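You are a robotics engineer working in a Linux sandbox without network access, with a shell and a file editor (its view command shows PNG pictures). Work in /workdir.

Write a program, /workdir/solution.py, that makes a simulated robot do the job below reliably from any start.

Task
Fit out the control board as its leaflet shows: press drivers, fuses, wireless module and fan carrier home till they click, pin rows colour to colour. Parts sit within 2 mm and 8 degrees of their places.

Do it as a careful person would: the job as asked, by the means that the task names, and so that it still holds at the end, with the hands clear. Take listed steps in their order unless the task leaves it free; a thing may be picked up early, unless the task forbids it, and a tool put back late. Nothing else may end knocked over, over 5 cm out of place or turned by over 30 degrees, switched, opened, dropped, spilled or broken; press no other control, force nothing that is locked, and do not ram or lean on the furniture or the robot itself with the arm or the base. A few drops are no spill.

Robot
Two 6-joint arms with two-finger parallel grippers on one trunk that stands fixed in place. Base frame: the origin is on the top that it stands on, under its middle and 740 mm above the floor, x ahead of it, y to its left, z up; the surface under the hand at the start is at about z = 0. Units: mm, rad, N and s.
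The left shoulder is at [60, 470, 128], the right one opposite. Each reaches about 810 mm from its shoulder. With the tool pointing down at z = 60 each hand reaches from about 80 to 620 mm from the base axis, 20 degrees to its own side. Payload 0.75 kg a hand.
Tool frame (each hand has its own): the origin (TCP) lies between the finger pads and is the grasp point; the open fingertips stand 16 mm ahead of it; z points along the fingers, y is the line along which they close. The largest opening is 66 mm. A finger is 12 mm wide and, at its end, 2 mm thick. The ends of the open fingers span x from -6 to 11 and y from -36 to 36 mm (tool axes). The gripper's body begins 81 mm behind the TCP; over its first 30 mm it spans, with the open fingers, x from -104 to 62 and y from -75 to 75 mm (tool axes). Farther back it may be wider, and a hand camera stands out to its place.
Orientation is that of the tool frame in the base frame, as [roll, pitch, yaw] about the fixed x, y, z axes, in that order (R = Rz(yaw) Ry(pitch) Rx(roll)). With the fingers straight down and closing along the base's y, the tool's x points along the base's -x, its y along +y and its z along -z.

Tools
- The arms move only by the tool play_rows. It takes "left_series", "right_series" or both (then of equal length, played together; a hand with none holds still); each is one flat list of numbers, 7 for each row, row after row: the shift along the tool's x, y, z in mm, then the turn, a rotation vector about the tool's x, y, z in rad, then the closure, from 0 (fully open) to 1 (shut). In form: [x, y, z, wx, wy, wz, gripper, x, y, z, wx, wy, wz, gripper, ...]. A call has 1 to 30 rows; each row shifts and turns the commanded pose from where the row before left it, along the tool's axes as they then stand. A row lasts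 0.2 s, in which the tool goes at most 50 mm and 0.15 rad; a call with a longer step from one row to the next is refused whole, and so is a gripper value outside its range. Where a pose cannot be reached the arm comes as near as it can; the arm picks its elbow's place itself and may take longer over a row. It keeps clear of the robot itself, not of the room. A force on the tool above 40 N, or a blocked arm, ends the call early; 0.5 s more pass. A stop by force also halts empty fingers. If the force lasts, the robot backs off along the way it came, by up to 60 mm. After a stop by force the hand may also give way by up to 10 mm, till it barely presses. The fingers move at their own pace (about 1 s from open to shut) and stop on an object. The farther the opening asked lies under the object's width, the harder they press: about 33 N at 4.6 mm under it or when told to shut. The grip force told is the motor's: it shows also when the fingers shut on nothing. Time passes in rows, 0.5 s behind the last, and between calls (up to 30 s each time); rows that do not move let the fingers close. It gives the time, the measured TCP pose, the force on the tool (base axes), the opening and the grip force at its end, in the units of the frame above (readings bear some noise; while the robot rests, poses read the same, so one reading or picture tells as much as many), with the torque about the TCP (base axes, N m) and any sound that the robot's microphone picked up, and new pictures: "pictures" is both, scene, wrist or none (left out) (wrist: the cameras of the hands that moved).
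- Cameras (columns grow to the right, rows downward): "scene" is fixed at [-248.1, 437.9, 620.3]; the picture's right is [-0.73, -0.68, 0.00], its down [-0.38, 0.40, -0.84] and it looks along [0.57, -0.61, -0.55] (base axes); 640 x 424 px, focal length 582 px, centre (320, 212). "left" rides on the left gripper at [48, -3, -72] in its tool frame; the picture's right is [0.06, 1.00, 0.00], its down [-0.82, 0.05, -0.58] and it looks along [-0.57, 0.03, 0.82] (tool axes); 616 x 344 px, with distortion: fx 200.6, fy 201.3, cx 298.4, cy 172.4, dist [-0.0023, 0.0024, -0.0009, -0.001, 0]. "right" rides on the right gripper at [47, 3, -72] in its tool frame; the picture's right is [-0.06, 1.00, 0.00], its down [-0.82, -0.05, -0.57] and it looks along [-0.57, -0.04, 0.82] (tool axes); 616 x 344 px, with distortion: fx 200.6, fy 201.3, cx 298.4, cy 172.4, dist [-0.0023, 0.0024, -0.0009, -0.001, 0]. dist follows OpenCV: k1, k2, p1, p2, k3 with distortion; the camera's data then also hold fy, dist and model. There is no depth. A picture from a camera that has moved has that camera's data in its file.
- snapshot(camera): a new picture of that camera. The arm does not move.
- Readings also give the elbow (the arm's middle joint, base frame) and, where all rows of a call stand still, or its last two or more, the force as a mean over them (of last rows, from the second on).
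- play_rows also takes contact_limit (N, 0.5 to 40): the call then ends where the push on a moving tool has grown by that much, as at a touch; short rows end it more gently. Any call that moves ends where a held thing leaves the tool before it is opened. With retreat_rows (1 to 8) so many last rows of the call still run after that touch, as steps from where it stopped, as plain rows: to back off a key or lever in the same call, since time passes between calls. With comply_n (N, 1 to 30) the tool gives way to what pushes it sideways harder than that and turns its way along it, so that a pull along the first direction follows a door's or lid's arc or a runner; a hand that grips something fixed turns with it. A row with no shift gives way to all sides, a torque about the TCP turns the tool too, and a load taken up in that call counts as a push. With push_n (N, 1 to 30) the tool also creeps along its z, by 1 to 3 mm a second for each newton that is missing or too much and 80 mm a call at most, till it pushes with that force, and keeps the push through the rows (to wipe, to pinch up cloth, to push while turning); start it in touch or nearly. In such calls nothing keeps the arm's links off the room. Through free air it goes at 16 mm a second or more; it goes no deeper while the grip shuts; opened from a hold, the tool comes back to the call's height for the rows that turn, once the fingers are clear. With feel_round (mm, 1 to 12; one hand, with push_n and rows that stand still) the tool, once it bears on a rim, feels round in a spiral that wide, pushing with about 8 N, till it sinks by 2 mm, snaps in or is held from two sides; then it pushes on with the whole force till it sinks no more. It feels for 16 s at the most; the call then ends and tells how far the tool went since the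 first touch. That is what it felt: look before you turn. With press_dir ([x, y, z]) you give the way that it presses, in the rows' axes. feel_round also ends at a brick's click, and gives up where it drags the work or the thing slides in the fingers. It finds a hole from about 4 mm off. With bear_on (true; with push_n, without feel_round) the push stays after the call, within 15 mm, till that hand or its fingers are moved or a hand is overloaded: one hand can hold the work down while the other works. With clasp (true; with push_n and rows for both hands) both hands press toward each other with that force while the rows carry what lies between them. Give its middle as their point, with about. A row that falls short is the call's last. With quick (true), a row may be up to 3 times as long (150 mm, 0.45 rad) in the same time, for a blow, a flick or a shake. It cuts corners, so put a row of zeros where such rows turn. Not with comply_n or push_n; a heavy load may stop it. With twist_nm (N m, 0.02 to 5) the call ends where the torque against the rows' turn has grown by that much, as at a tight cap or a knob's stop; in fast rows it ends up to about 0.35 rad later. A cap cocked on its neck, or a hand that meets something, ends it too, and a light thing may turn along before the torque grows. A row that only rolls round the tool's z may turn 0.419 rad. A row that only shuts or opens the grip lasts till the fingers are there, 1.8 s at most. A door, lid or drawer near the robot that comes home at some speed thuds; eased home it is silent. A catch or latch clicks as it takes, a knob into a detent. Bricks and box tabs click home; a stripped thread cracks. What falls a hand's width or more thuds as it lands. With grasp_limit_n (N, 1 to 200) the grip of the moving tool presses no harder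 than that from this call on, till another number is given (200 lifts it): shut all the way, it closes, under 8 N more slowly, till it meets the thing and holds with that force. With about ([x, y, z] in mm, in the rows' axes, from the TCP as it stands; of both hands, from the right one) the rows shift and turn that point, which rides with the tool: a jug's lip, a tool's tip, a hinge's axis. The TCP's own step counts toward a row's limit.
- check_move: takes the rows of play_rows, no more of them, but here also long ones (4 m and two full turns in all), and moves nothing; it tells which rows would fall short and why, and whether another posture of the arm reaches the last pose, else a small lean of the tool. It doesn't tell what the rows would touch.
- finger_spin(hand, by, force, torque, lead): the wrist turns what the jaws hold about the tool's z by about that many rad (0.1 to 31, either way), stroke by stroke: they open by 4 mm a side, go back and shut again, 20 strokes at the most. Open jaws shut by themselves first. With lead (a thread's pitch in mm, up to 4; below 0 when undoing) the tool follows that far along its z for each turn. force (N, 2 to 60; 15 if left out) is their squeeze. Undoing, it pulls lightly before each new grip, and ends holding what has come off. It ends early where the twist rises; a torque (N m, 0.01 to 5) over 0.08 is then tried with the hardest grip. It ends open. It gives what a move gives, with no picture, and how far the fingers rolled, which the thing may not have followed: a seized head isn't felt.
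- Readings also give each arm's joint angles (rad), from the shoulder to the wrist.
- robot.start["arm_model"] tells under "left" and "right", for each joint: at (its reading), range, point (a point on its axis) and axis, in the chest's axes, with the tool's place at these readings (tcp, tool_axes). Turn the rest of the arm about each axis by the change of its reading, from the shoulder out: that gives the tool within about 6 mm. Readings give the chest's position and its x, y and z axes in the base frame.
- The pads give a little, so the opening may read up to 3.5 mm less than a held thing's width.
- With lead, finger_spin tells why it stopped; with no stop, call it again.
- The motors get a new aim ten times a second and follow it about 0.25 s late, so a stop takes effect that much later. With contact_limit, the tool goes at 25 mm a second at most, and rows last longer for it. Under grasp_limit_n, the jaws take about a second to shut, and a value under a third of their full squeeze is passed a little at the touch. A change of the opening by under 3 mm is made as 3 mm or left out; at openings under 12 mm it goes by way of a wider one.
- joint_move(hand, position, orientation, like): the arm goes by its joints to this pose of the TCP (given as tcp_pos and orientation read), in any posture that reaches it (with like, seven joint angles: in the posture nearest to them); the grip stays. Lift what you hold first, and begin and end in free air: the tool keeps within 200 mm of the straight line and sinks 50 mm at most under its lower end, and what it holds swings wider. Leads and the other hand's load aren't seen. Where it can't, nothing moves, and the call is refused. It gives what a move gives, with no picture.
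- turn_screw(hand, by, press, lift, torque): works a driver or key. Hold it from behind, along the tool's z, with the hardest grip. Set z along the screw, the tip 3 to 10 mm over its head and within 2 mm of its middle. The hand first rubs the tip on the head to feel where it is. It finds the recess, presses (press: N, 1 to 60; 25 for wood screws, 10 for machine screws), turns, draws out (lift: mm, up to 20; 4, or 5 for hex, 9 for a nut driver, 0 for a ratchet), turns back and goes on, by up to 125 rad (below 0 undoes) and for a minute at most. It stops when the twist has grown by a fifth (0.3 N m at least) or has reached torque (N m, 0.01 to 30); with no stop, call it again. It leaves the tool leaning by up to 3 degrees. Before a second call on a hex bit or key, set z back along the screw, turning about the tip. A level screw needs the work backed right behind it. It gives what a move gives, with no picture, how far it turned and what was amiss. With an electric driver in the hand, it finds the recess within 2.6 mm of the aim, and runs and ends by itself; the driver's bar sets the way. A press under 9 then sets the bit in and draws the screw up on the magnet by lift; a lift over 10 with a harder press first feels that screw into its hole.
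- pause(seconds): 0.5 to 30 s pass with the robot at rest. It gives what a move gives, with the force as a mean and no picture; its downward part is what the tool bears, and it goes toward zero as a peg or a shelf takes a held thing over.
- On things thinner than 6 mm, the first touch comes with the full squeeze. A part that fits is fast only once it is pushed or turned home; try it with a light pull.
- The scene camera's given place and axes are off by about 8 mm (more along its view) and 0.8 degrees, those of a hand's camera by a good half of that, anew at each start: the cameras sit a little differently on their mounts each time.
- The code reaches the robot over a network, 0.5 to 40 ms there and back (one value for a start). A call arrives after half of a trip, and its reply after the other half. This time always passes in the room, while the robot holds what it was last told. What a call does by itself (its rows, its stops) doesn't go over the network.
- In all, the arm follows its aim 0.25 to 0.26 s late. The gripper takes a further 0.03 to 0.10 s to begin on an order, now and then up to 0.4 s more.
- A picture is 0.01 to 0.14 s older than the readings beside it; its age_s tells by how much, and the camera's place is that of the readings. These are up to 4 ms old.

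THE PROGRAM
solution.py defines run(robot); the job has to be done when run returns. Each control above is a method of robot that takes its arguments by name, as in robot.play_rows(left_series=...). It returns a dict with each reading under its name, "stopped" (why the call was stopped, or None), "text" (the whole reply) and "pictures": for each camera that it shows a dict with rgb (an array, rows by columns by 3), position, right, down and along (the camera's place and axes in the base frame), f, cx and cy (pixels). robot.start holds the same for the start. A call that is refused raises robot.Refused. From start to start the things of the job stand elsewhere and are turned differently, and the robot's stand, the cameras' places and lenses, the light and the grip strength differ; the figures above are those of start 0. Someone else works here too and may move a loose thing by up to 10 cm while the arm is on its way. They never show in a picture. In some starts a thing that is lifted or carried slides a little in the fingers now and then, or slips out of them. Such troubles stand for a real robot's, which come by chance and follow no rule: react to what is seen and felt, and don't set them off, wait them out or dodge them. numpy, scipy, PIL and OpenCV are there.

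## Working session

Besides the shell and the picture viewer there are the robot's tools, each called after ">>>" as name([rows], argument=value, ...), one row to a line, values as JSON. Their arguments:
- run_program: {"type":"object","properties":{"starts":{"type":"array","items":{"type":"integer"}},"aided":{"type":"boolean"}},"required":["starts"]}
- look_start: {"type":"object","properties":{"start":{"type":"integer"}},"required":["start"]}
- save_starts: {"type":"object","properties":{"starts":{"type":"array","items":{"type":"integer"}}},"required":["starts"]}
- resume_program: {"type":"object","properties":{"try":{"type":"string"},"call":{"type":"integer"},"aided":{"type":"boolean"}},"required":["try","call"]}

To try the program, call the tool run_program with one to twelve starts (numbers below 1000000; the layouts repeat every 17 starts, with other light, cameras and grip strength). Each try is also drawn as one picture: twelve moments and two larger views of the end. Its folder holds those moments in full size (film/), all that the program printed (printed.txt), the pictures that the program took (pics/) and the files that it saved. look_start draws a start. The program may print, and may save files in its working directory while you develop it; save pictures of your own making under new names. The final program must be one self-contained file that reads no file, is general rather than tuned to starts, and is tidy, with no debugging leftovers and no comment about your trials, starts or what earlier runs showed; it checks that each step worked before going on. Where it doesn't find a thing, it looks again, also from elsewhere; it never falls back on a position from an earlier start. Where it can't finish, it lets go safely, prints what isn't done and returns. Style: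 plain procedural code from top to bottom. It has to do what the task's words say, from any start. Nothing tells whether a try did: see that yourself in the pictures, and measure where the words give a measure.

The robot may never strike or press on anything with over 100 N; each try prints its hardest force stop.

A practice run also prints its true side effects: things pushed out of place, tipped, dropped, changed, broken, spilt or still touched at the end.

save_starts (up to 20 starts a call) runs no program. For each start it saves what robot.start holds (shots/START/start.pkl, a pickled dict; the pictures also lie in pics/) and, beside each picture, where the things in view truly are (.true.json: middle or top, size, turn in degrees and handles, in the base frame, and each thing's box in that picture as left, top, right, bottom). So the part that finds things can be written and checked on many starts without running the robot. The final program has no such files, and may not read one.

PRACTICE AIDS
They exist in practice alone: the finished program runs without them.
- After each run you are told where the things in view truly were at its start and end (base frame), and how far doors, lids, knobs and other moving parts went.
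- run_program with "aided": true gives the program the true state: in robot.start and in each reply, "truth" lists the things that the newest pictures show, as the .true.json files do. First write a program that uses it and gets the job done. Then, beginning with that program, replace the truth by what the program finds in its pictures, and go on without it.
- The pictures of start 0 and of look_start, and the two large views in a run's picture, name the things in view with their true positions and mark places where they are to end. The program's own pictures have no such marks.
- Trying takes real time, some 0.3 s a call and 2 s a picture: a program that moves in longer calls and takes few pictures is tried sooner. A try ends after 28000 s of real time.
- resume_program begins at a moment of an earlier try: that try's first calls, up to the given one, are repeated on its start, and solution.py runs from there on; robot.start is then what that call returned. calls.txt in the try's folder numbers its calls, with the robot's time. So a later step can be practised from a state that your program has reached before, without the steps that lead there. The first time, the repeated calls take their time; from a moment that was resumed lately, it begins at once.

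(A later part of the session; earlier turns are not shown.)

```bash
cd /workdir; cat src/d_fit.py src/e_find.py
```

```text
# ---------------------------------------------------------------- finding a pose by its colours

def softened(clue, soft):
    if soft != clue['soft']:
        maps = np.array([blur(each, soft) for each in clue['maps']])
        maps[:, [0, -1]] = maps[:, :, [0, -1]] = 0
        clue.update(soft=soft, softened=maps)
    return clue['softened']


def rate(clues, model, poses, soft=0, stride=1, share=False):
    """Sum of the clues over the pixels that the model covers at each pose.

    With share, also the number of those pixels that are in view."""
    points, normals = model['points'][::stride], model['normals'][::stride]
    total, count = np.zeros(len(poses)), np.zeros(len(poses))
    for clue, first in itertools.product(clues, range(0, len(poses), 400)):
        maps = softened(clue, soft)
        height, width = maps.shape[1:]
        T = clue['to_camera'] @ poses[first:first + 400]
        eye = -np.einsum('nji,nj->ni', T[:, :3, :3], T[:, :3, 3]).astype(np.float32)
        P = (clue['K'] @ T[:, :3]).astype(np.float32)
        u, v, z = (P[:, k, :3] @ points.T + P[:, k, 3:] for k in range(3))
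        z = 1 / np.maximum(z, 20)
        u, v = np.clip(u * z, 0, width - 1), np.clip(v * z, 0, height - 1)
        area = model['seen'][((eye - model['middle']) @ DIRECTIONS.T).argmax(1), ::stride]
        area = area * np.maximum(eye @ normals.T - (points * normals).sum(1), 0) * z * z * z
        rows = v + (model['colours'][::stride] * height).astype(np.float32)
        value = cv2.remap(maps.reshape(-1, width), u, rows, cv2.INTER_LINEAR)
        scale = stride * clue['K'][0, 0] ** 2
        total[first:first + 400] += (area * value).sum(1) * scale
        if share:
            count[first:first + 400] += (area * cv2.remap(clue['free'], u, v, cv2.INTER_LINEAR)).sum(1) * scale
    return (total, count) if share else total


def varied(T, middle, frame, steps):
    """T shifted and turned about the model's middle by each step, given in frame."""
    poses = np.tile(np.eye(4), (len(steps), 1, 1))
    poses[:, :3, :3] = Rotation.from_rotvec(np.radians(steps[:, 3:]) @ frame.T).as_matrix() @ T[:3, :3]
    poses[:, :3, 3] = apply(T, middle) + steps[:, :3] @ frame.T - poses[:, :3, :3] @ middle
    return poses


def climb(clues, model, T, spread, softs, frame=np.eye(3), trust=None):
    """Improve a pose by drawing ever closer around the best draws; trust weighs each pose."""
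    mean, shape = np.zeros(6), np.eye(6)
    for soft in softs:
        draws = mean + link['random'].standard_normal((120, 6)) @ np.linalg.cholesky(shape).T
        poses = varied(T, model['middle'], frame, draws * spread)
        score = rate(clues, model, poses, soft, 2 if soft > 1 else 1)
        score += 0.01 * np.abs(score.max()) * ((trust(poses) if trust else 0) - 0.3 * (draws ** 2).sum(1))
        best = draws[np.argsort(-score)[:15]]
        shape = 0.3 * shape + 0.7 * ((best - mean).T @ (best - mean)) / len(best) + 1e-4 * np.eye(6)
        mean = best[:10].mean(0)
    return varied(T, model['middle'], frame, mean[None] * spread)[0]


def distinct(poses, scores, count, distance, angle):
    """The best poses that differ from each other."""
    chosen = []
    for T in poses[np.argsort(-scores)[:400]]:
        if len(chosen) < count and all((np.array(apart(T, U)) > [distance, angle]).any() for U in chosen):
            chosen.append(T)
    return chosen


def spread_out(model, rests, xs, ys, yaws):
    """The model resting in each way at each place with each yaw."""
    turns = np.array([turn('z', yaw) @ R for R in rests for yaw in yaws])
    places = np.array(list(itertools.product(xs, ys, [0.0])))
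    poses = np.tile(np.eye(4), (len(turns), len(places), 1, 1))
    poses[..., :3, :3] = turns[:, None]
    poses[..., :3, 3] = places - (turns @ model['middle'])[:, None]
    poses[..., 2, 3] = -(turns[:, 2] @ corners_of(model['boxes']).reshape(-1, 3).T).min(1)[:, None]
    return poses.reshape(-1, 4, 4)


# ---------------------------------------------------------------- refining a pose by its edges

def shrink(image, fine):
    return cv2.resize(image, (image.shape[1] // fine, image.shape[0] // fine), interpolation=cv2.INTER_AREA)


def painted(seen, group, free, fine):
    """The groups of faces in the colours that suit the picture best, before what lies around."""
    def mean(image):
        image = cv2.resize(image, group.shape[::-1], interpolation=cv2.INTER_NEAREST).reshape(-1, 3)
        return np.stack([np.bincount(group.ravel(), image[:, k] * weight) for k in range(3)], 1) / count

    weight = cv2.resize(free, group.shape[::-1], interpolation=cv2.INTER_NEAREST).ravel()
    count = np.bincount(group.ravel(), weight)[:, None] + 1e-3
    outside = shrink((group == 0).astype(np.float32), fine)
    clear = ((blur(outside, 1.1) > 0.97) * free + np.float32(1e-6))[..., None]
    around = np.dstack([seen * clear, clear])
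    around = blur(around, 2.0) + 1e-3 * cv2.blur(cv2.blur(around, (15, 15)), (15, 15))
    around = around[..., :3] / around[..., 3:]
    colours = mean(seen).astype(np.float32)
    for _ in range(4):
        colours[0] = 0
        drawn = blur(shrink(colours[group], fine) + around * outside[..., None], 0.7)
        colours = np.clip(colours + 1.2 * mean(np.clip(seen - drawn, -40, 40)), 0, 255).astype(np.float32)
    return drawn


def edge_terms(view, model, T, soft, free):
    """Rows of the least squares problem for a step of the model at T (camera frame)."""
    win, fine = window(view, model, T, 6), 2
    if min(win[2:] - win[:2]) < 8:
        return np.zeros((1, 6)), np.ones(1)
    face, depth = render(view, model, T, win, fine)
    seen, free = cut(view['rgb'], win).astype(np.float32), cut(free, win).astype(np.float32)
    drawn = painted(seen, model['group'][face], free, fine)
    miss, drawn = (blur(a, soft) - 0.9 * blur(a, 2.5 + 2 * soft) for a in ((seen - drawn) * free[..., None], drawn))
    du, dv = cv2.Sobel(drawn, -1, 1, 0, ksize=1) / 2, cv2.Sobel(drawn, -1, 0, 1, ksize=1) / 2
    steep = (du * du + dv * dv).sum(2)
    depth = cv2.erode(depth[1::2, 1::2].copy(), np.ones((int(2 * soft + 3) * 2 + 1,) * 2, np.uint8))
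    allowed = (8 / (1 + soft)) ** 2 + blur(steep, 1 + soft) * (0.5 + soft) ** 2
    weight = free * (depth < 5e3) / (1 + blur((miss * miss).sum(2), 1 + soft) / allowed)
    use = (weight > 0.02) & (steep > 2 / (1 + soft) ** 2)
    ray, z, root = rays(view, win, 1)[use], depth[use][:, None], np.sqrt(weight[use])[:, None]
    gu, gv = du[use] * view['K'][0, 0] * root / z, dv[use] * view['K'][1, 1] * root / z
    slope = np.stack([gu, gv, -gu * ray[:, :1] - gv * ray[:, 1:2]], -1) @ T[:3, :3]
    J = -np.concatenate([slope, np.cross(apply(inv(T), ray * z)[:, None], slope)], -1)
    return J.reshape(-1, 6), (miss[use] * root).ravel()


def clear_of(view, names):
    """1 where neither fingers nor these things are seen."""
    mask = unhidden(view)
    for name in names:
        T = inv(camera_of(view)) @ things[name]['pose']
        for corners in corners_of(model_of(name)['boxes'] + np.r_[[-1.2] * 3, [1.2] * 3, 0]):
            fill_hull(mask, view['K'], apply(T, corners))
    return mask


def refine(views, model, T, leeway=(8, 8, 8, 20, 20, 20), frame=np.eye(3), expected=None, masks=None, ground=None):
    """The pose near T whose edges suit the pictures best, within leeway (mm and degrees in frame) of the expected one.

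    The last picture tells the place; the other cameras may stand a little beside their readings.
    With a ground, the model is drawn to rest on it."""
    def stiffness(sigma, R):
        rows = carry_step(pose(T[:3, :3].T @ R, model['middle'])) / np.r_[sigma[:3], np.radians(sigma[3:])][:, None]
        return rows.T @ rows

    def doubt(view):
        """The smaller the model looks, the less a picture tells of its distance and slant."""
        ray = apply(T, model['middle']) - camera_of(view)[:3, 3]
        size = model['radius'] * view['K'][0, 0] / np.linalg.norm(ray)
        beside, twist = (0.03, 0.03) if view is views[-1] else (0.9, 0.5)
        return stiffness([beside, beside, beside + 0.7 * np.linalg.norm(ray) / size, 120 / size, 120 / size, twist],
                         axes(ray, camera_of(view)[:3, 0]))

    expected, n = T if expected is None else expected, len(views)
    masks, doubts = masks or [unhidden(view) for view in views], [doubt(view) for view in views]
    cameras, offsets = [inv(camera_of(view)) for view in views], np.zeros((n, 6))
    for soft in (1.5, 0.7, 0.7, 0, 0, 0):
        A, b = np.zeros((n + 1, 6, n + 1, 6)), np.zeros((n + 1, 6))
        A[n, :, n] = stiffness(leeway, frame)
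        b[n] = A[n, :, n] @ between(T, expected)
        for i, view in enumerate(views):
            J, miss = edge_terms(view, model, cameras[i] @ nudge(T, offsets[i]), soft, masks[i])
            noise = 8 * (1 + soft) ** 2 * (miss @ miss + 50) / max(len(miss), 1)
            for j, k in itertools.product((i, n), repeat=2):
                A[j, :, k] += J.T @ J / noise + (doubts[i] if j == k == i else 0)
            b[[i, n]] += 1.2 * J.T @ miss / noise
            b[i] -= doubts[i] @ offsets[i]
        if ground is not None:
            points = np.vstack([model['points'], model['hull']])
            heights = apply(T, points)[:, 2] - on_map(ground, apply(T, points))
            slope = np.r_[T[2, :3], np.cross(points[heights < heights.min() + 1].mean(0), T[2, :3])]
            A[n, :, n] += np.outer(slope, slope) / 0.5 ** 2
            b[n] -= slope * np.clip(heights.min(), -3, 3) / 0.5 ** 2
        step = np.linalg.solve(A.reshape(6 * n + 6, -1), b.ravel()).reshape(-1, 6)
        T, offsets = nudge(T, step[n]), offsets + step[:n]
    return T


# ---------------------------------------------------------------- calibration

def calibrate_mount(hand, views):
    """Shift the camera on its mount till the open fingers' outline lies on that in the pictures."""
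    grey = blur(np.mean([view['rgb'].mean(2) for view in views], 0).astype(np.float32), 0.7)
    K, to_camera, half = views[0]['K'], inv(arms[hand]['mount']), views[0]['gap'][hand] / 2
    points, normals = [], []
    for sign in (1, -1):
        edges = [([7.0, 0.15, 16], [-0.1, 0.15, 16], -1), ([-2.3, 0.35, 14], [-17.8, 4.65, -29], -1),
                 ([8.9, 2.3, 14], [14.8, 15.8, -16], 1)]
        for a, b, outward in edges:
            line = (np.linspace(a, b, 16) + [0, half, 0]) * [1, sign, 1]
            along = unit(np.diff(pixels(K, apply(to_camera, line[[0, -1]])), axis=0)[0])
            points.append(line)
            normals.append(np.tile(outward * sign * np.array([along[1], -along[0]]), (16, 1)))
    points, normals, best = np.vstack(points), np.vstack(normals), np.zeros(3)
    for pitch, count, reach, image in ((0.8, 29, 2.0, np.log(grey + 20)), (0.25, 13, 1.2, grey), (0.06, 11, 1.0, grey)):
        shifts = best + np.array(list(itertools.product(spaced(count, pitch), repeat=3))) * [1, 1, 2]
        uv = pixels(K, apply(to_camera, points - shifts[:, None]))
        outer, inner = (cv2.remap(image, (uv + side * normals).astype(np.float32), None, cv2.INTER_CUBIC,
                                  borderMode=cv2.BORDER_REPLICATE) for side in (reach, -reach))
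        best = shifts[(outer - inner).sum(1).argmax()]
    arms[hand]['mount'] = arms[hand]['first mount'] = shift(*best) @ arms[hand]['mount']


def sighting(view, name, T, mask):
    """Points of a fixed thing at T and their pixels, or None where too little of it is seen."""
    model, T = model_of(name), inv(camera_of(view)) @ T
    points = model['points'][model['normals'][:, 2] > 0.5].astype(float)
    uv = pixels(view['K'], apply(T, points))
    shown = cv2.remap(mask, uv[None].astype(np.float32), None, cv2.INTER_NEAREST)[0] > 0
    if shown.mean() < 0.4:
        return None
    pick = np.nonzero(shown)[0][::shown.sum() // 20]
    return dict(name=name, hand=view['hand'], q=view['q'][view['hand']], K=view['K'], points=points[pick], uv=uv[pick])


def calibrate_arms(sightings):
    """Joint offsets, camera turns and places of the fixed things that suit all sightings."""
    names = sorted({seen['name'] for seen in sightings})

    def adopt(x):
        for i, arm in enumerate(arms.values()):
            arm['offsets'] = x[9 * i:9 * i + 6]
            arm['mount'] = TIP @ pose(rot(x[9 * i + 6:9 * i + 9])) @ inv(TIP) @ arm['first mount']
        for name, (px, py, yaw) in zip(names, x[18:].reshape(-1, 3)):
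            things[name]['pose'] = pose(rot([0, 0, yaw]), [px, py, 0])

    def misses(x):
        adopt(x)
        rows = [x[:18] / np.tile([0.02, 0.01, 0.01, 0.05, 0.03, 0.04, 0.006, 0.006, 0.006], 2)]
        for seen in sightings:
            T = inv(tool_at(seen['hand'], seen['q']) @ arms[seen['hand']]['mount']) @ things[seen['name']]['pose']
            miss = (pixels(seen['K'], apply(T, seen['points'])) - seen['uv']).ravel()
            seen['miss'] = np.sqrt(np.mean(miss ** 2))
            rows.append(miss / np.sqrt(1 + seen['miss'] / 0.7))
        return np.concatenate(rows)

    start = [np.r_[arm['offsets'], 0, 0, 0] for arm in arms.values()]
    start += [np.r_[things[name]['pose'][:2, 3], rotvec(things[name]['pose'][:3, :3])[2]] for name in names]
    misses(least_squares(misses, np.concatenate(start), method='lm', xtol=1e-5).x)
# ---------------------------------------------------------------- the table as a map

CELL, MAP_LOW, MAP_SHAPE = 2.0, np.array([-120.0, -680.0]), (420, 680)
UNSEEN = 105.0      # height taken for what no picture shows to be lower


def height_map(names):
    """Height of the top of these things in each cell."""
    heights = np.zeros(MAP_SHAPE, np.float32)
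    hulls = [corners for name in names for corners in apply(things[name]['pose'], corners_of(model_of(name)['boxes']))]
    for corners in sorted(hulls, key=lambda each: each[:, 2].max()):
        outline = cv2.convexHull(((corners[:, 1::-1] - MAP_LOW[::-1]) * 8 / CELL).astype(np.int32))
        cv2.fillConvexPoly(heights, outline, float(corners[:, 2].max()), shift=3)
    return heights


def on_map(grid, points):
    cells = np.clip(np.round((points[..., :2] - MAP_LOW) / CELL).astype(int), 0, np.array(MAP_SHAPE) - 1)
    return grid[cells[..., 0], cells[..., 1]]


def from_above(view, image, z):
    """An image of this view laid on the map at height z."""
    plane = np.array([[0, CELL, MAP_LOW[0]], [CELL, 0, MAP_LOW[1]], [0, 0, z], [0, 0, 1]])
    H = view['K'] @ inv(camera_of(view))[:3] @ plane
    depth = H[2, 0] * np.arange(MAP_SHAPE[1]) + H[2, 1] * np.arange(MAP_SHAPE[0])[:, None] + H[2, 2]
    laid = cv2.warpPerspective(image.astype(np.float32), H, MAP_SHAPE[::-1], flags=cv2.INTER_LINEAR | cv2.WARP_INVERSE_MAP)
    return laid * (depth > 20)


def disc(radius):
    return cv2.getStructuringElement(cv2.MORPH_ELLIPSE, (2 * int(radius / CELL) + 1,) * 2)


def hover(model, poses, ground):
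    """How far the model is above the ground at each pose."""
    points = np.vstack([model['points'][::5], model['hull']]) @ poses[:, :3, :3].transpose(0, 2, 1)
    points += poses[:, None, :3, 3]
    return (points[..., 2] - on_map(ground, points)).min(1)


def ground_map():
    """Heights on which a loose part may rest, a little inside the edges of board and tray."""
    return cv2.erode(height_map(['board', 'tray']), disc(2))


def map_clutter(views):
    """Heights of all that is neither table nor a known thing: no picture shows the table behind it."""
    levels = [60, 45, 30, 20, 12, 6]
    free = np.zeros((len(levels),) + MAP_SHAPE, bool)
    for view in views:
        known = clear_of(view, things) == 0
        plain = blur(np.maximum(likeness(view, whole(view))[TABLE], known), 1.0) * unhidden(view)
        free |= np.array([from_above(view, plain, z) > 0.6 for z in levels])
    heights = np.full(MAP_SHAPE, UNSEEN, np.float32)
    for z, seen in zip(levels, free):
        heights[seen] = z if z > levels[-1] else 0
    link['clutter'] = cv2.morphologyEx(heights, cv2.MORPH_OPEN, disc(4))


# ---------------------------------------------------------------- finding the things

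PARTS = ('blue', 'gold', 'red', 'yellow', 'module')


def merit(clues, model, T):
    """Sum of the clues for this pose, and their mean less what is left unexplained around it."""
    total, count = rate(clues, model, T[None], share=True)
    rims = [np.zeros(1)]
    for clue in clues:
        outside = np.ones(clue['free'].shape, np.uint8)
        fill_hull(outside, clue['K'], apply(clue['to_camera'] @ T, model['hull']))
        away = cv2.distanceTransform(outside, cv2.DIST_L2, 3)
        rims.append(clue['maps'][TABLE][(away > 2) & (away < 7) & (clue['free'] > 0)])
    return total[0], total[0] / (count[0] + 30) + 0.5 * min(np.concatenate(rims).mean() + 0.25, 0)


def middle_of(name):
    return apply(things[name]['pose'], model_of(name)['middle'])


def rough_clues(views, known=()):
    return [clue_from(view, whole(view), known) for view in map(halved, views)]


def find_large(clues, kind, xs, ys, yaws):
    """The best pose of a large thing that stands on the table."""
    model, poses = models[kind], spread_out(models[kind], [np.eye(3)], xs, ys, yaws)
    poses = distinct(poses, rate(clues, model, poses, 3, 16), 3, 40, 45)
    poses = np.array([climb(clues, model, T, [10, 10, 0.1, 0.1, 0.1, 8], [3, 3, 1.5, 1.5, 1.5]) for T in poses])
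    return poses[rate(clues, model, poses, 1.5).argmax()]


def find_surroundings(views):
    """The leaflets and the extruder, which the hands have to stay clear of."""
    for name in ('leaflet', 'second leaflet'):
        clues = rough_clues(views, things)
        T = find_large(clues, 'leaflet', np.arange(480, 800, 15), np.arange(-400, 600, 30), (-10, 0, 10))
        if merit(clues, models['leaflet'], T)[1] > 0.3:
            things[name] = dict(kind='leaflet', pose=T)
    T = find_large(clues, 'nuts', np.arange(180, 440, 8), np.arange(280, 560, 8), (0,))
    print('   nuts', T[:3, 3].round(), np.round(merit(clues, models['nuts'], T), 2))  # DEBUG
    if merit(clues, models['nuts'], T)[1] > 0.1:
        things['extruder'] = dict(kind='extruder', pose=shift(*T[:2, 3], 0))


def nearest_views(views, point, count):
    """The pictures that show this place largest, clear of the fingers."""
    def size(view):
        p = apply(inv(camera_of(view)), point)
        uv = (pixels(view['K'], p) + 12 * np.array([[1, 1], [1, -1], [-1, 1], [-1, -1]])).astype(np.float32)
        return cv2.remap(unhidden(view), uv[None], None, cv2.INTER_NEAREST).mean() * (p[2] > 30) / (p @ p)

    sizes = np.array([size(view) for view in views])
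    return [views[i] for i in np.argsort(sizes)[-count:] if sizes[i] > 0]


def oddness(views, z):
    """For each cell at height z, the share of the pictures in which table and known things fail to explain it."""
    odd, weights = np.zeros(MAP_SHAPE, np.float32), np.zeros(MAP_SHAPE, np.float32)
    for view in views:
        weight = unhidden(view) * (250 / np.linalg.norm(rays(view, whole(view), 1), axis=2) / camera_of(view)[2, 3]) ** 2
        strange = 1 - usualness(likeness(view, whole(view)), backdrop(view, whole(view), things))
        odd += from_above(view, strange * weight, z)
        weights += from_above(view, weight, z)
    return (odd + 0.03) / (weights + 0.06)


def find_carrier(views):
    """Look for a bar of the carrier's size that stands out at the height of its deck."""
    odd = blur(oddness(views, 31), 2.5)
    poses = spread_out(models['carrier'], [np.eye(3)], np.arange(60, 560, 10), np.arange(-560, 400, 10), np.arange(0, 180, 10))
    lines = [on_map(odd, np.c_[np.full(9, x), spaced(9, 20), np.zeros(9), np.ones(9)] @ poses.transpose(0, 2, 1)).mean(1)
             for x in (-45, -10, 10, 45)]
    scores = np.minimum(lines[1], lines[2]) - np.maximum(lines[0], lines[3])
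    found = [follow_carrier(nearest_views(views, T[:3, 3], 3), T, list(things))
             for T in distinct(poses, scores, 2, 30, 180) if nearest_views(views, T[:3, 3], 1)]
    for T, (_, quality) in sorted(found, key=lambda each: each[1][1]):
        if quality > 0.15:
            things['fan carrier'] = dict(kind='carrier', pose=T, quality=quality)


def follow_carrier(views, T, known):
    model, clues = models['carrier'], clues_around(views, T[:3, 3], 120, known)
    T = refine(views, model, climb(clues, model, T, [5, 5, 5, 2, 2, 3], [3, 3, 1.5, 1.5, 1.5, 0]))
    return T, merit(clues, model, T)


def odds_of(model, poses):
    """A factor up to 1 for each pose, the lower the less it is like a way in which the part rests."""
    off = np.degrees(np.arccos(np.clip(poses[:, 2, :3] @ np.array(model['rests'])[:, 2].T, -1, 1)))
    return np.array(model['odds'])[off.argmin(1)] - 0.008 * np.minimum(off.min(1), 15)


def first_guesses(clues, kind, point, ground, reach):
    """The best few resting poses near point, and the best one's score."""
    model = models[kind]
    steps = spaced(2 * int(reach / 4) + 1, 4.0)
    poses = spread_out(model, model['rests'], point[0] + steps, point[1] + steps, np.arange(0, 360, 20))
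    poses[:, 2, 3] -= np.minimum(hover(model, poses, ground), 0)
    scores = rate(clues, model, poses, 1.5, 4) * odds_of(model, poses)
    return distinct(poses, scores, 6, 10, 35), scores.max()


def laid_down(model, T, ground):
    """The nearest pose in which the part rests on a level ground."""
    up = max((R[2] for R in model['rests']), key=lambda each: each @ T[2, :3])
    R = T[:3, :3] @ Rotation.align_vectors([T[2, :3]], [up])[0].as_matrix()
    T = pose(R, apply(T, model['middle']) - R @ model['middle'])
    return shift(0, 0, -hover(model, T[None], ground)[0]) @ T


def locate(views, clues, kind, guesses, ground, before=None):
    """The pose of a loose part, with its merit: from among these guesses or, rather, near where it was before."""
    def resting(poses):
        return -np.minimum((hover(model, poses, ground) / 0.8) ** 2, 25)

    def likely(poses):
        return resting(poses) / 2 + 100 * odds_of(model, poses)

    model, known, found = models[kind], [] if before is None else [before], []
    poses = np.array([climb(clues, model, T, [2, 2, 1.5, 8, 8, 10], [1.5] * 3 + [0] * 3, trust=likely) for T in guesses])
    for T in distinct(poses, rate(clues, model, poses) * odds_of(model, poses), 3, 4, 20) + known:
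        T = climb(clues, model, T, [1, 1, 1, 5, 5, 5], [0] * 5, trust=resting)
        level = climb(clues, model, laid_down(model, T, ground), [1.5, 1.5, 0, 0, 0, 4], [1.5, 0, 0, 0])
        found.append((refine(views, model, level, (8, 8, 0.7, 0.3, 0.3, 20)), 1.0))
        uneven = np.ptp(on_map(ground, apply(T, model['middle'] + 1.2 * (model['hull'] - model['middle'])))) > 1
        found.append((refine(views, model, T, ground=ground), 1.0 if uneven else 0.8))
    poses, odds = map(np.array, zip(*found))
    merits = np.array([merit(clues, model, T) for T in poses])
    odds *= odds_of(model, poses) + resting(poses) / 200
    odds += [0.04 * any(apart(T, U)[1] < 20 for U in known) for T in poses]
    best = (merits[:, 0] * odds).argmax()
    link['found'] = (poses, merits, odds)  # DEBUG
    return poses[best], merits[best]


def odd_spots(views, count):
    """Places where something of a part's size stands out from the table and the known things."""
    low, high = (blur(odd ** 3, 2.5) - 1.4 * blur(odd ** 3, 9) for odd in (oddness(views, 9), oddness(views, 22)))
    hidden = (link['clutter'] == UNSEEN) | (height_map(things) > 60)
    bulky = cv2.morphologyEx(link['clutter'], cv2.MORPH_OPEN, disc(20)) > 0
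    odd = np.maximum(low, 0.9 * high) * (blur(hidden.astype(np.float32), 14) < 0.25) * ~bulky
    cells = np.argwhere((odd == cv2.dilate(odd, disc(12))) & (odd > 0.03))
    cells = cells[np.argsort(-odd[tuple(cells.T)])[:count]]
    return np.c_[cells * CELL + MAP_LOW, np.where(low > 0.9 * high, 9.0, 20.0)[tuple(cells.T)]]


def find_parts(views, wanted):
    """Give each of these names a part of its kind that the pictures show."""
    known, ground, found = list(things), ground_map(), []
    map_clutter(views)
    for point in odd_spots(views, len(wanted) + 6):
        near = nearest_views(views, point, 3)
        clues = clues_around(near, point, 34, known)
        starts = {kind: first_guesses(clues, kind, point, ground, 5) for kind in PARTS}
        for kind in sorted(PARTS, key=lambda each: -starts[each][1])[:2]:
            if starts[kind][1] > 0:
                found.append((kind, *locate(near, clues, kind, starts[kind][0], ground)))
    taken = []
    for kind, T, (total, quality) in sorted(found, key=lambda each: -each[2][0] * abs(each[2][1])):
        middle = apply(T, models[kind]['middle'])
        names = [name for name in wanted if name not in things and JOBS[name][0] == kind]
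        if quality > 0.08 and all(np.linalg.norm(middle - other) > 12 for other in taken):
            taken.append(middle)
            things.update({name: dict(kind=kind, pose=T, quality=quality) for name in names[:1]})
    map_clutter(views)
```

```bash
cd /workdir; cat src/f_plan.py src/g_survey.py
```

```text
# ---------------------------------------------------------------- ways

BODY = np.array([[x * scale, y * scale, z] for z, scale in ((-81, 0.5), (-81, 1), (-120, 1), (-160, 0.7), (-230, 0.5))
                 for x, y in ((62, 0), (62, 35), (40, 75), (0, 75), (-40, 75), (-70, 50), (-104, 35), (-104, 0))])
BODY = np.vstack([BODY, BODY * [1, -1, 1]])


def obstacles(skip=()):
    """Height maps of all but these things, grown for the fingers (tight, roomy) and for the hand."""
    heights = np.maximum(height_map([name for name in things if name not in skip]), link['clutter'])
    for x, y, radius in ((0, 0, 45), (60, 470, 80), (60, -470, 80)):
        cell = ((np.array([x, y]) - MAP_LOW) / CELL).astype(int)
        cv2.circle(heights, (int(cell[1]), int(cell[0])), int(radius / CELL), 400, -1)
    return [cv2.dilate(heights, disc(radius)) for radius in (2, 6, 16)]


def finger_points(gap):
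    corners = np.concatenate([finger_corners(gap, sign) for sign in (1, -1)], axis=1)
    points = np.vstack([np.linspace(near, far, count) for near, far, count in zip(corners, corners[1:], (11, 4, 4))])
    return np.vstack([points, (points + np.roll(points, 2, axis=1)) / 2 * [1, 0, 1] + points * [0, 1, 0]]).reshape(-1, 3)


def headroom(poses, points, heights):
    """Least height over the map of these points at each pose."""
    placed = points @ poses[:, :3, :3].transpose(0, 2, 1) + poses[:, None, :3, 3]
    return (placed[..., 2] - on_map(heights, placed)).min(1)


def room_for(hand, poses, maps):
    """Least height of the hand and its load over the obstacles at each pose."""
    points, load = np.vstack([BODY, finger_points(arms[hand]['gap'])]), arms[hand]['holds']
    if load:
        points = np.vstack([points, apply(load['pose'], models[load['kind']]['points'][::10])])
    return headroom(np.array(poses), points, maps[2])


def backed(T, distance):
    return T @ shift(0, 0, -distance)


def travel(hand, T, **options):
    """Go to T by the shortest way that clears everything."""
    def drawn_back(U, lift, tuck):
        return shift(*(tuck * unit([60 - U[0, 3], 470 * SIDE[hand] - U[1, 3], 0]) + lift * UP)) @ U

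    maps, here, ways = obstacles(), tool_at(hand), []
    enough = min(20, room_for(hand, [here, T], maps).min() - 1)
    for lift, tuck in itertools.product((0, 40, 90, 150), (0, 70, 150)):
        level = max(here[2, 3], T[2, 3]) + lift
        via = [drawn_back(U, share * (level - U[2, 3]), share * tuck) for U, share in
               ((here, 0.3), (here, 1), (T, 1), (T, 0.3))] if lift else []
        if all(joint_room(hand, U) > 0.02 for U in via) and (lift or not tuck):
            stations = [joints_for(hand, U) for U in via + [T]]
            qs = [q for a, b in zip([arms[hand]['q']] + stations, stations)
                  for q in np.linspace(a, b, 2 + int(np.abs(b - a).max() / 0.06))]
            room = room_for(hand, [tool_at(hand, q) for q in qs], maps).min()
            ways.append((max(enough - room, 0), lift + tuck, stations))
            if room >= enough:
                break
    lack, _, stations = min(ways, key=lambda each: each[:2])
    if lack > 20:
        raise Setback('no free way')
    reply = swing(hand, stations, **options)
    if apart(tool_at(hand), T)[0] > 15 or reply['stopped']:
        raise Setback('the %s hand did not get there' % hand)
    return reply


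def park(hand):
    T = pose(turn('y', 180), [200, 330 * SIDE[hand], 200])
    if apart(tool_at(hand), T)[0] > 30:
        travel(hand, T)


# ---------------------------------------------------------------- grips

# Closing axis, height of the middle on the part, width, how far the fingertips pass the middle, use:
# 'seat' from the part's top, 'pass' from elsewhere so that the top stays free, 'move' only to move it.
DRIVER_GRIPS = [(1, 11, 11.2, 4, 'seat'), (0, 11, 14.9, 4, 'seat'), (0, 1.5, 20.3, 4.5, 'pass'),
                (1, 1.5, 15.3, 5, 'pass'), (0, 11, 14.9, 3, 'move'), (2, 5.5, 23, 3, 'move')]
FUSE_GRIPS = [(0, 7, 4.85, 4, 'seat'), (1, 6, 19, 1.2, 'pass'), (0, 6, 4.85, 3, 'move'), (2, 3, 18.5, 1.2, 'move')]
ANY_USE = ['seat', 'pass', 'move']
GRIPS = dict(blue=DRIVER_GRIPS, gold=DRIVER_GRIPS, red=FUSE_GRIPS, yellow=FUSE_GRIPS,
             module=[(1, 3, 20.2, 1.5, 'seat'), (0, 3, 25.4, 1.5, 'seat'), (0, 2, 25.4, 5, 'pass'), (1, 2, 20.2, 5, 'pass')],
             carrier=[(0, 35, 39.8, 3.5, 'seat'), (1, 35, 39.8, 3.5, 'move')])


def grips_on(kind, T=None):
    """Ways to hold a part: from its top, and from above as it lies at T."""
    for rank, (axis, height, width, depth, use) in enumerate(GRIPS[kind]):
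        closing = np.eye(3)[axis]
        if use == 'seat':
            ways = [(lean, rot(np.radians(lean) * closing) @ -UP) for lean in ((0,) if T is None else (0, 15, -15, 28, -28))]
        elif T is not None and abs(T[2, axis]) < 0.6:
            down = unit(T[2, axis] * closing - T[2, :3])
            ways = [(lean, rot(np.radians(lean) * closing) @ down) for lean in (0, 12, -12, 25, -25, 38, -38)]
        else:
            continue
        for (lean, way), flip, less in itertools.product(ways, (1, -1), (0,) if T is None else (0, 0.35, 0.7)):
            if T is None or T[2, :3] @ way < -0.7:
                tool = pose(axes(way, flip * closing), height * UP + depth * (1 - less) * way) @ inv(TIP)
                yield dict(tool=tool, axis=axis, width=width, middle=height * UP,
                           use='move' if use == 'pass' and way[2] < -0.3 else use,
                           cost=rank + abs(lean) / 8 + 3 * less * depth)


def grip_cost(hand, grip, T, maps, spare):
    """How awkward it is to come down into this grip, opened by spare on each side; inf if it cannot be done."""
    tool = T @ grip['tool']
    poses = np.array([backed(tool, distance) for distance in (0, 8, 20, 45)])
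    reach = min(joint_room(hand, U) for U in poses[[0, -1]])
    fingers = np.vstack([finger_points(grip['width'] + 2 * spare), finger_points(grip['width'])[:8]])
    body = headroom(poses, BODY, maps[2]).min()
    if reach < 0.03 or body < -6 or headroom(poses, fingers, maps[0]).min() < 1:
        return np.inf
    return (grip['cost'] + 4 * (headroom(poses[:1], fingers, maps[1])[0] < 1) + max(15 - body, 0) / 3
            + 20 * max(0.2 - reach, 0) + 2 * (5 - spare))


def meetings(left, right, place):
    """Poses of a part at place in which the two hands can hold it by these grips, with their costs."""
    span = unit(left[:3, 2] - right[:3, 2])
    down = left[:3, 2] + right[:3, 2]
    own = axes(down if np.linalg.norm(down) > 0.5 else -left[:3, 0] - right[:3, 0], span)
    for azimuth, lean, roll in itertools.product((0, 25, -25, 50, -50), (0, -25, 25), (0, 15, -15)):
        T = pose(turn('z', azimuth) @ turn('y', lean) @ turn('x', roll) @ axes(-UP, [0, -1, 0]) @ own.T, place)
        reach = min(joint_room('left', T @ left), joint_room('right', T @ right), joint_room('right', T @ backed(right, 45)))
        if reach > 0.1:
            yield 10 * max(0.5 - reach, 0) + (abs(azimuth) + abs(lean) + abs(roll)) / 40, T
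# ---------------------------------------------------------------- looking round

# Camera places for the first look: x, y, and the side and steepness from which the camera looks.
LOOKS = {'left': [(200, 100, 180, 75), (300, 220, 90, 75), (300, 300, 30, 75), (400, 160, 0, 90), (350, -20, 0, 90)],
         'right': [(200, -40, 180, 90), (300, -330, 180, 75), (300, -220, 130, 75), (300, -220, 90, 75), (400, -160, 0, 90)]}
BOARD_SIDES = [(180, 50), (270, 60), (90, 80), (225, 80), (135, 65), (315, 70), (180, 80)]
TRAY_SIDES = [(180, 50), (90, 60), (0, 80), (135, 80), (45, 70), (225, 70), (180, 80)]


def look_round(stray=0):
    """Pictures of the whole table, from places up to stray mm beside the usual ones."""
    views = []
    for hand in SIDE:
        park(OTHER[hand])
        open_to(hand, 66)
        for x, y, azimuth, elevation in LOOKS[hand]:
            dx, dy, dz, da = link['random'].uniform(-stray, stray, 4)
            T = looking_at(hand, (x + dx, y + dy, 250 - abs(dz)), 0, azimuth + da / 2, elevation)
            if joint_room(hand, T) < 0.05 or room_for(hand, [T], obstacles())[0] < 25:
                T = looking_at(hand, (x, y, 250), 0, azimuth, elevation)
            views.append(view_from(travel(hand, T, pictures='wrist'), hand))
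    return views


def look_closely(hand, point, distance, sides, count):
    """Pictures of point from the first of these sides that the hand can get to."""
    views, maps = [], obstacles()
    for azimuth, elevation in sides:
        T = looking_at(hand, point, distance, azimuth, elevation, 15)
        if len(views) < count and joint_room(hand, T) > 0.1 and room_for(hand, [T], maps)[0] > 20:
            park(OTHER[hand])
            views.append(view_from(travel(hand, T, pictures='wrist'), hand))
    return views


def look_at_fixtures():
    return (look_closely('right', things['board']['pose'][:3, 3], 180, BOARD_SIDES, 4)
            + look_closely('left', things['tray']['pose'][:3, 3], 180, TRAY_SIDES, 4))


def sightings_in(views):
    found = []
    for view, name in itertools.product(views, ('board', 'tray')):
        model, T, mask = models[name], things[name]['pose'], unhidden(view)
        if sighting(view, name, T, mask):
            clues = rough_clues([view])
            T = refine([view], model, climb(clues, model, T, [12, 12, 8, 2, 2, 4], [3, 3, 2, 2, 1.1, 1.1, 1.1, 0]))
            if merit(clues, model, T)[1] > 0.3:
                found.append(sighting(view, name, T, mask))
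    return [seen for seen in found if seen]


def find_loose_things(views):
    """Find anew all that is not yet seated."""
    wanted = [name for name in JOBS if not things.get(name, {}).get('seated')]
    for name in wanted:
        things.pop(name, None)
    if 'fan carrier' in wanted:
        find_carrier(views)
    find_parts(views, [name for name in wanted if name != 'fan carrier'])


def survey():
    """Calibrate the arms on board and tray, and find everything."""
    views = look_round()
    for hand in SIDE:
        own = [view for view in views if view['hand'] == hand]
        calibrate_mount(hand, own)
        arms[hand]['table'] = table_colour(own)
    clues = rough_clues(views)
    for name in ('board', 'tray'):
        things[name] = dict(kind=name, pose=find_large(clues, name, np.arange(150, 470, 20), np.arange(-340, 300, 20),
                                                      np.arange(-60, 61, 15)))
    del clues
    sightings = sightings_in(views)
    calibrate_arms(sightings)
    find_surroundings(views)
    map_clutter(views)
    close = look_at_fixtures()
    calibrate_arms(sightings + sightings_in(close))
    find_loose_things(views + close)


def loose(kind=None):
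    """Names of the parts, of one kind or of all, that lie about."""
    return [name for name in JOBS if name in things and not things[name].get('seated') and kind in (None, JOBS[name][0])]


def search(kind, stray):
    """Look round again, and ever more closely till a part of this kind is found."""
    views = look_round(stray)
    find_loose_things(views)
    if not loose(kind):
        views += look_at_fixtures()
        find_loose_things(views)
    if not loose(kind):
        for point in odd_spots(views, 6):
            sides = [(azimuth, 65) for azimuth in link['random'].permutation(np.arange(0, 360, 30))]
            views += look_closely('left' if point[1] > 0 else 'right', point, 140, sides, 1)
        find_loose_things(views)
```

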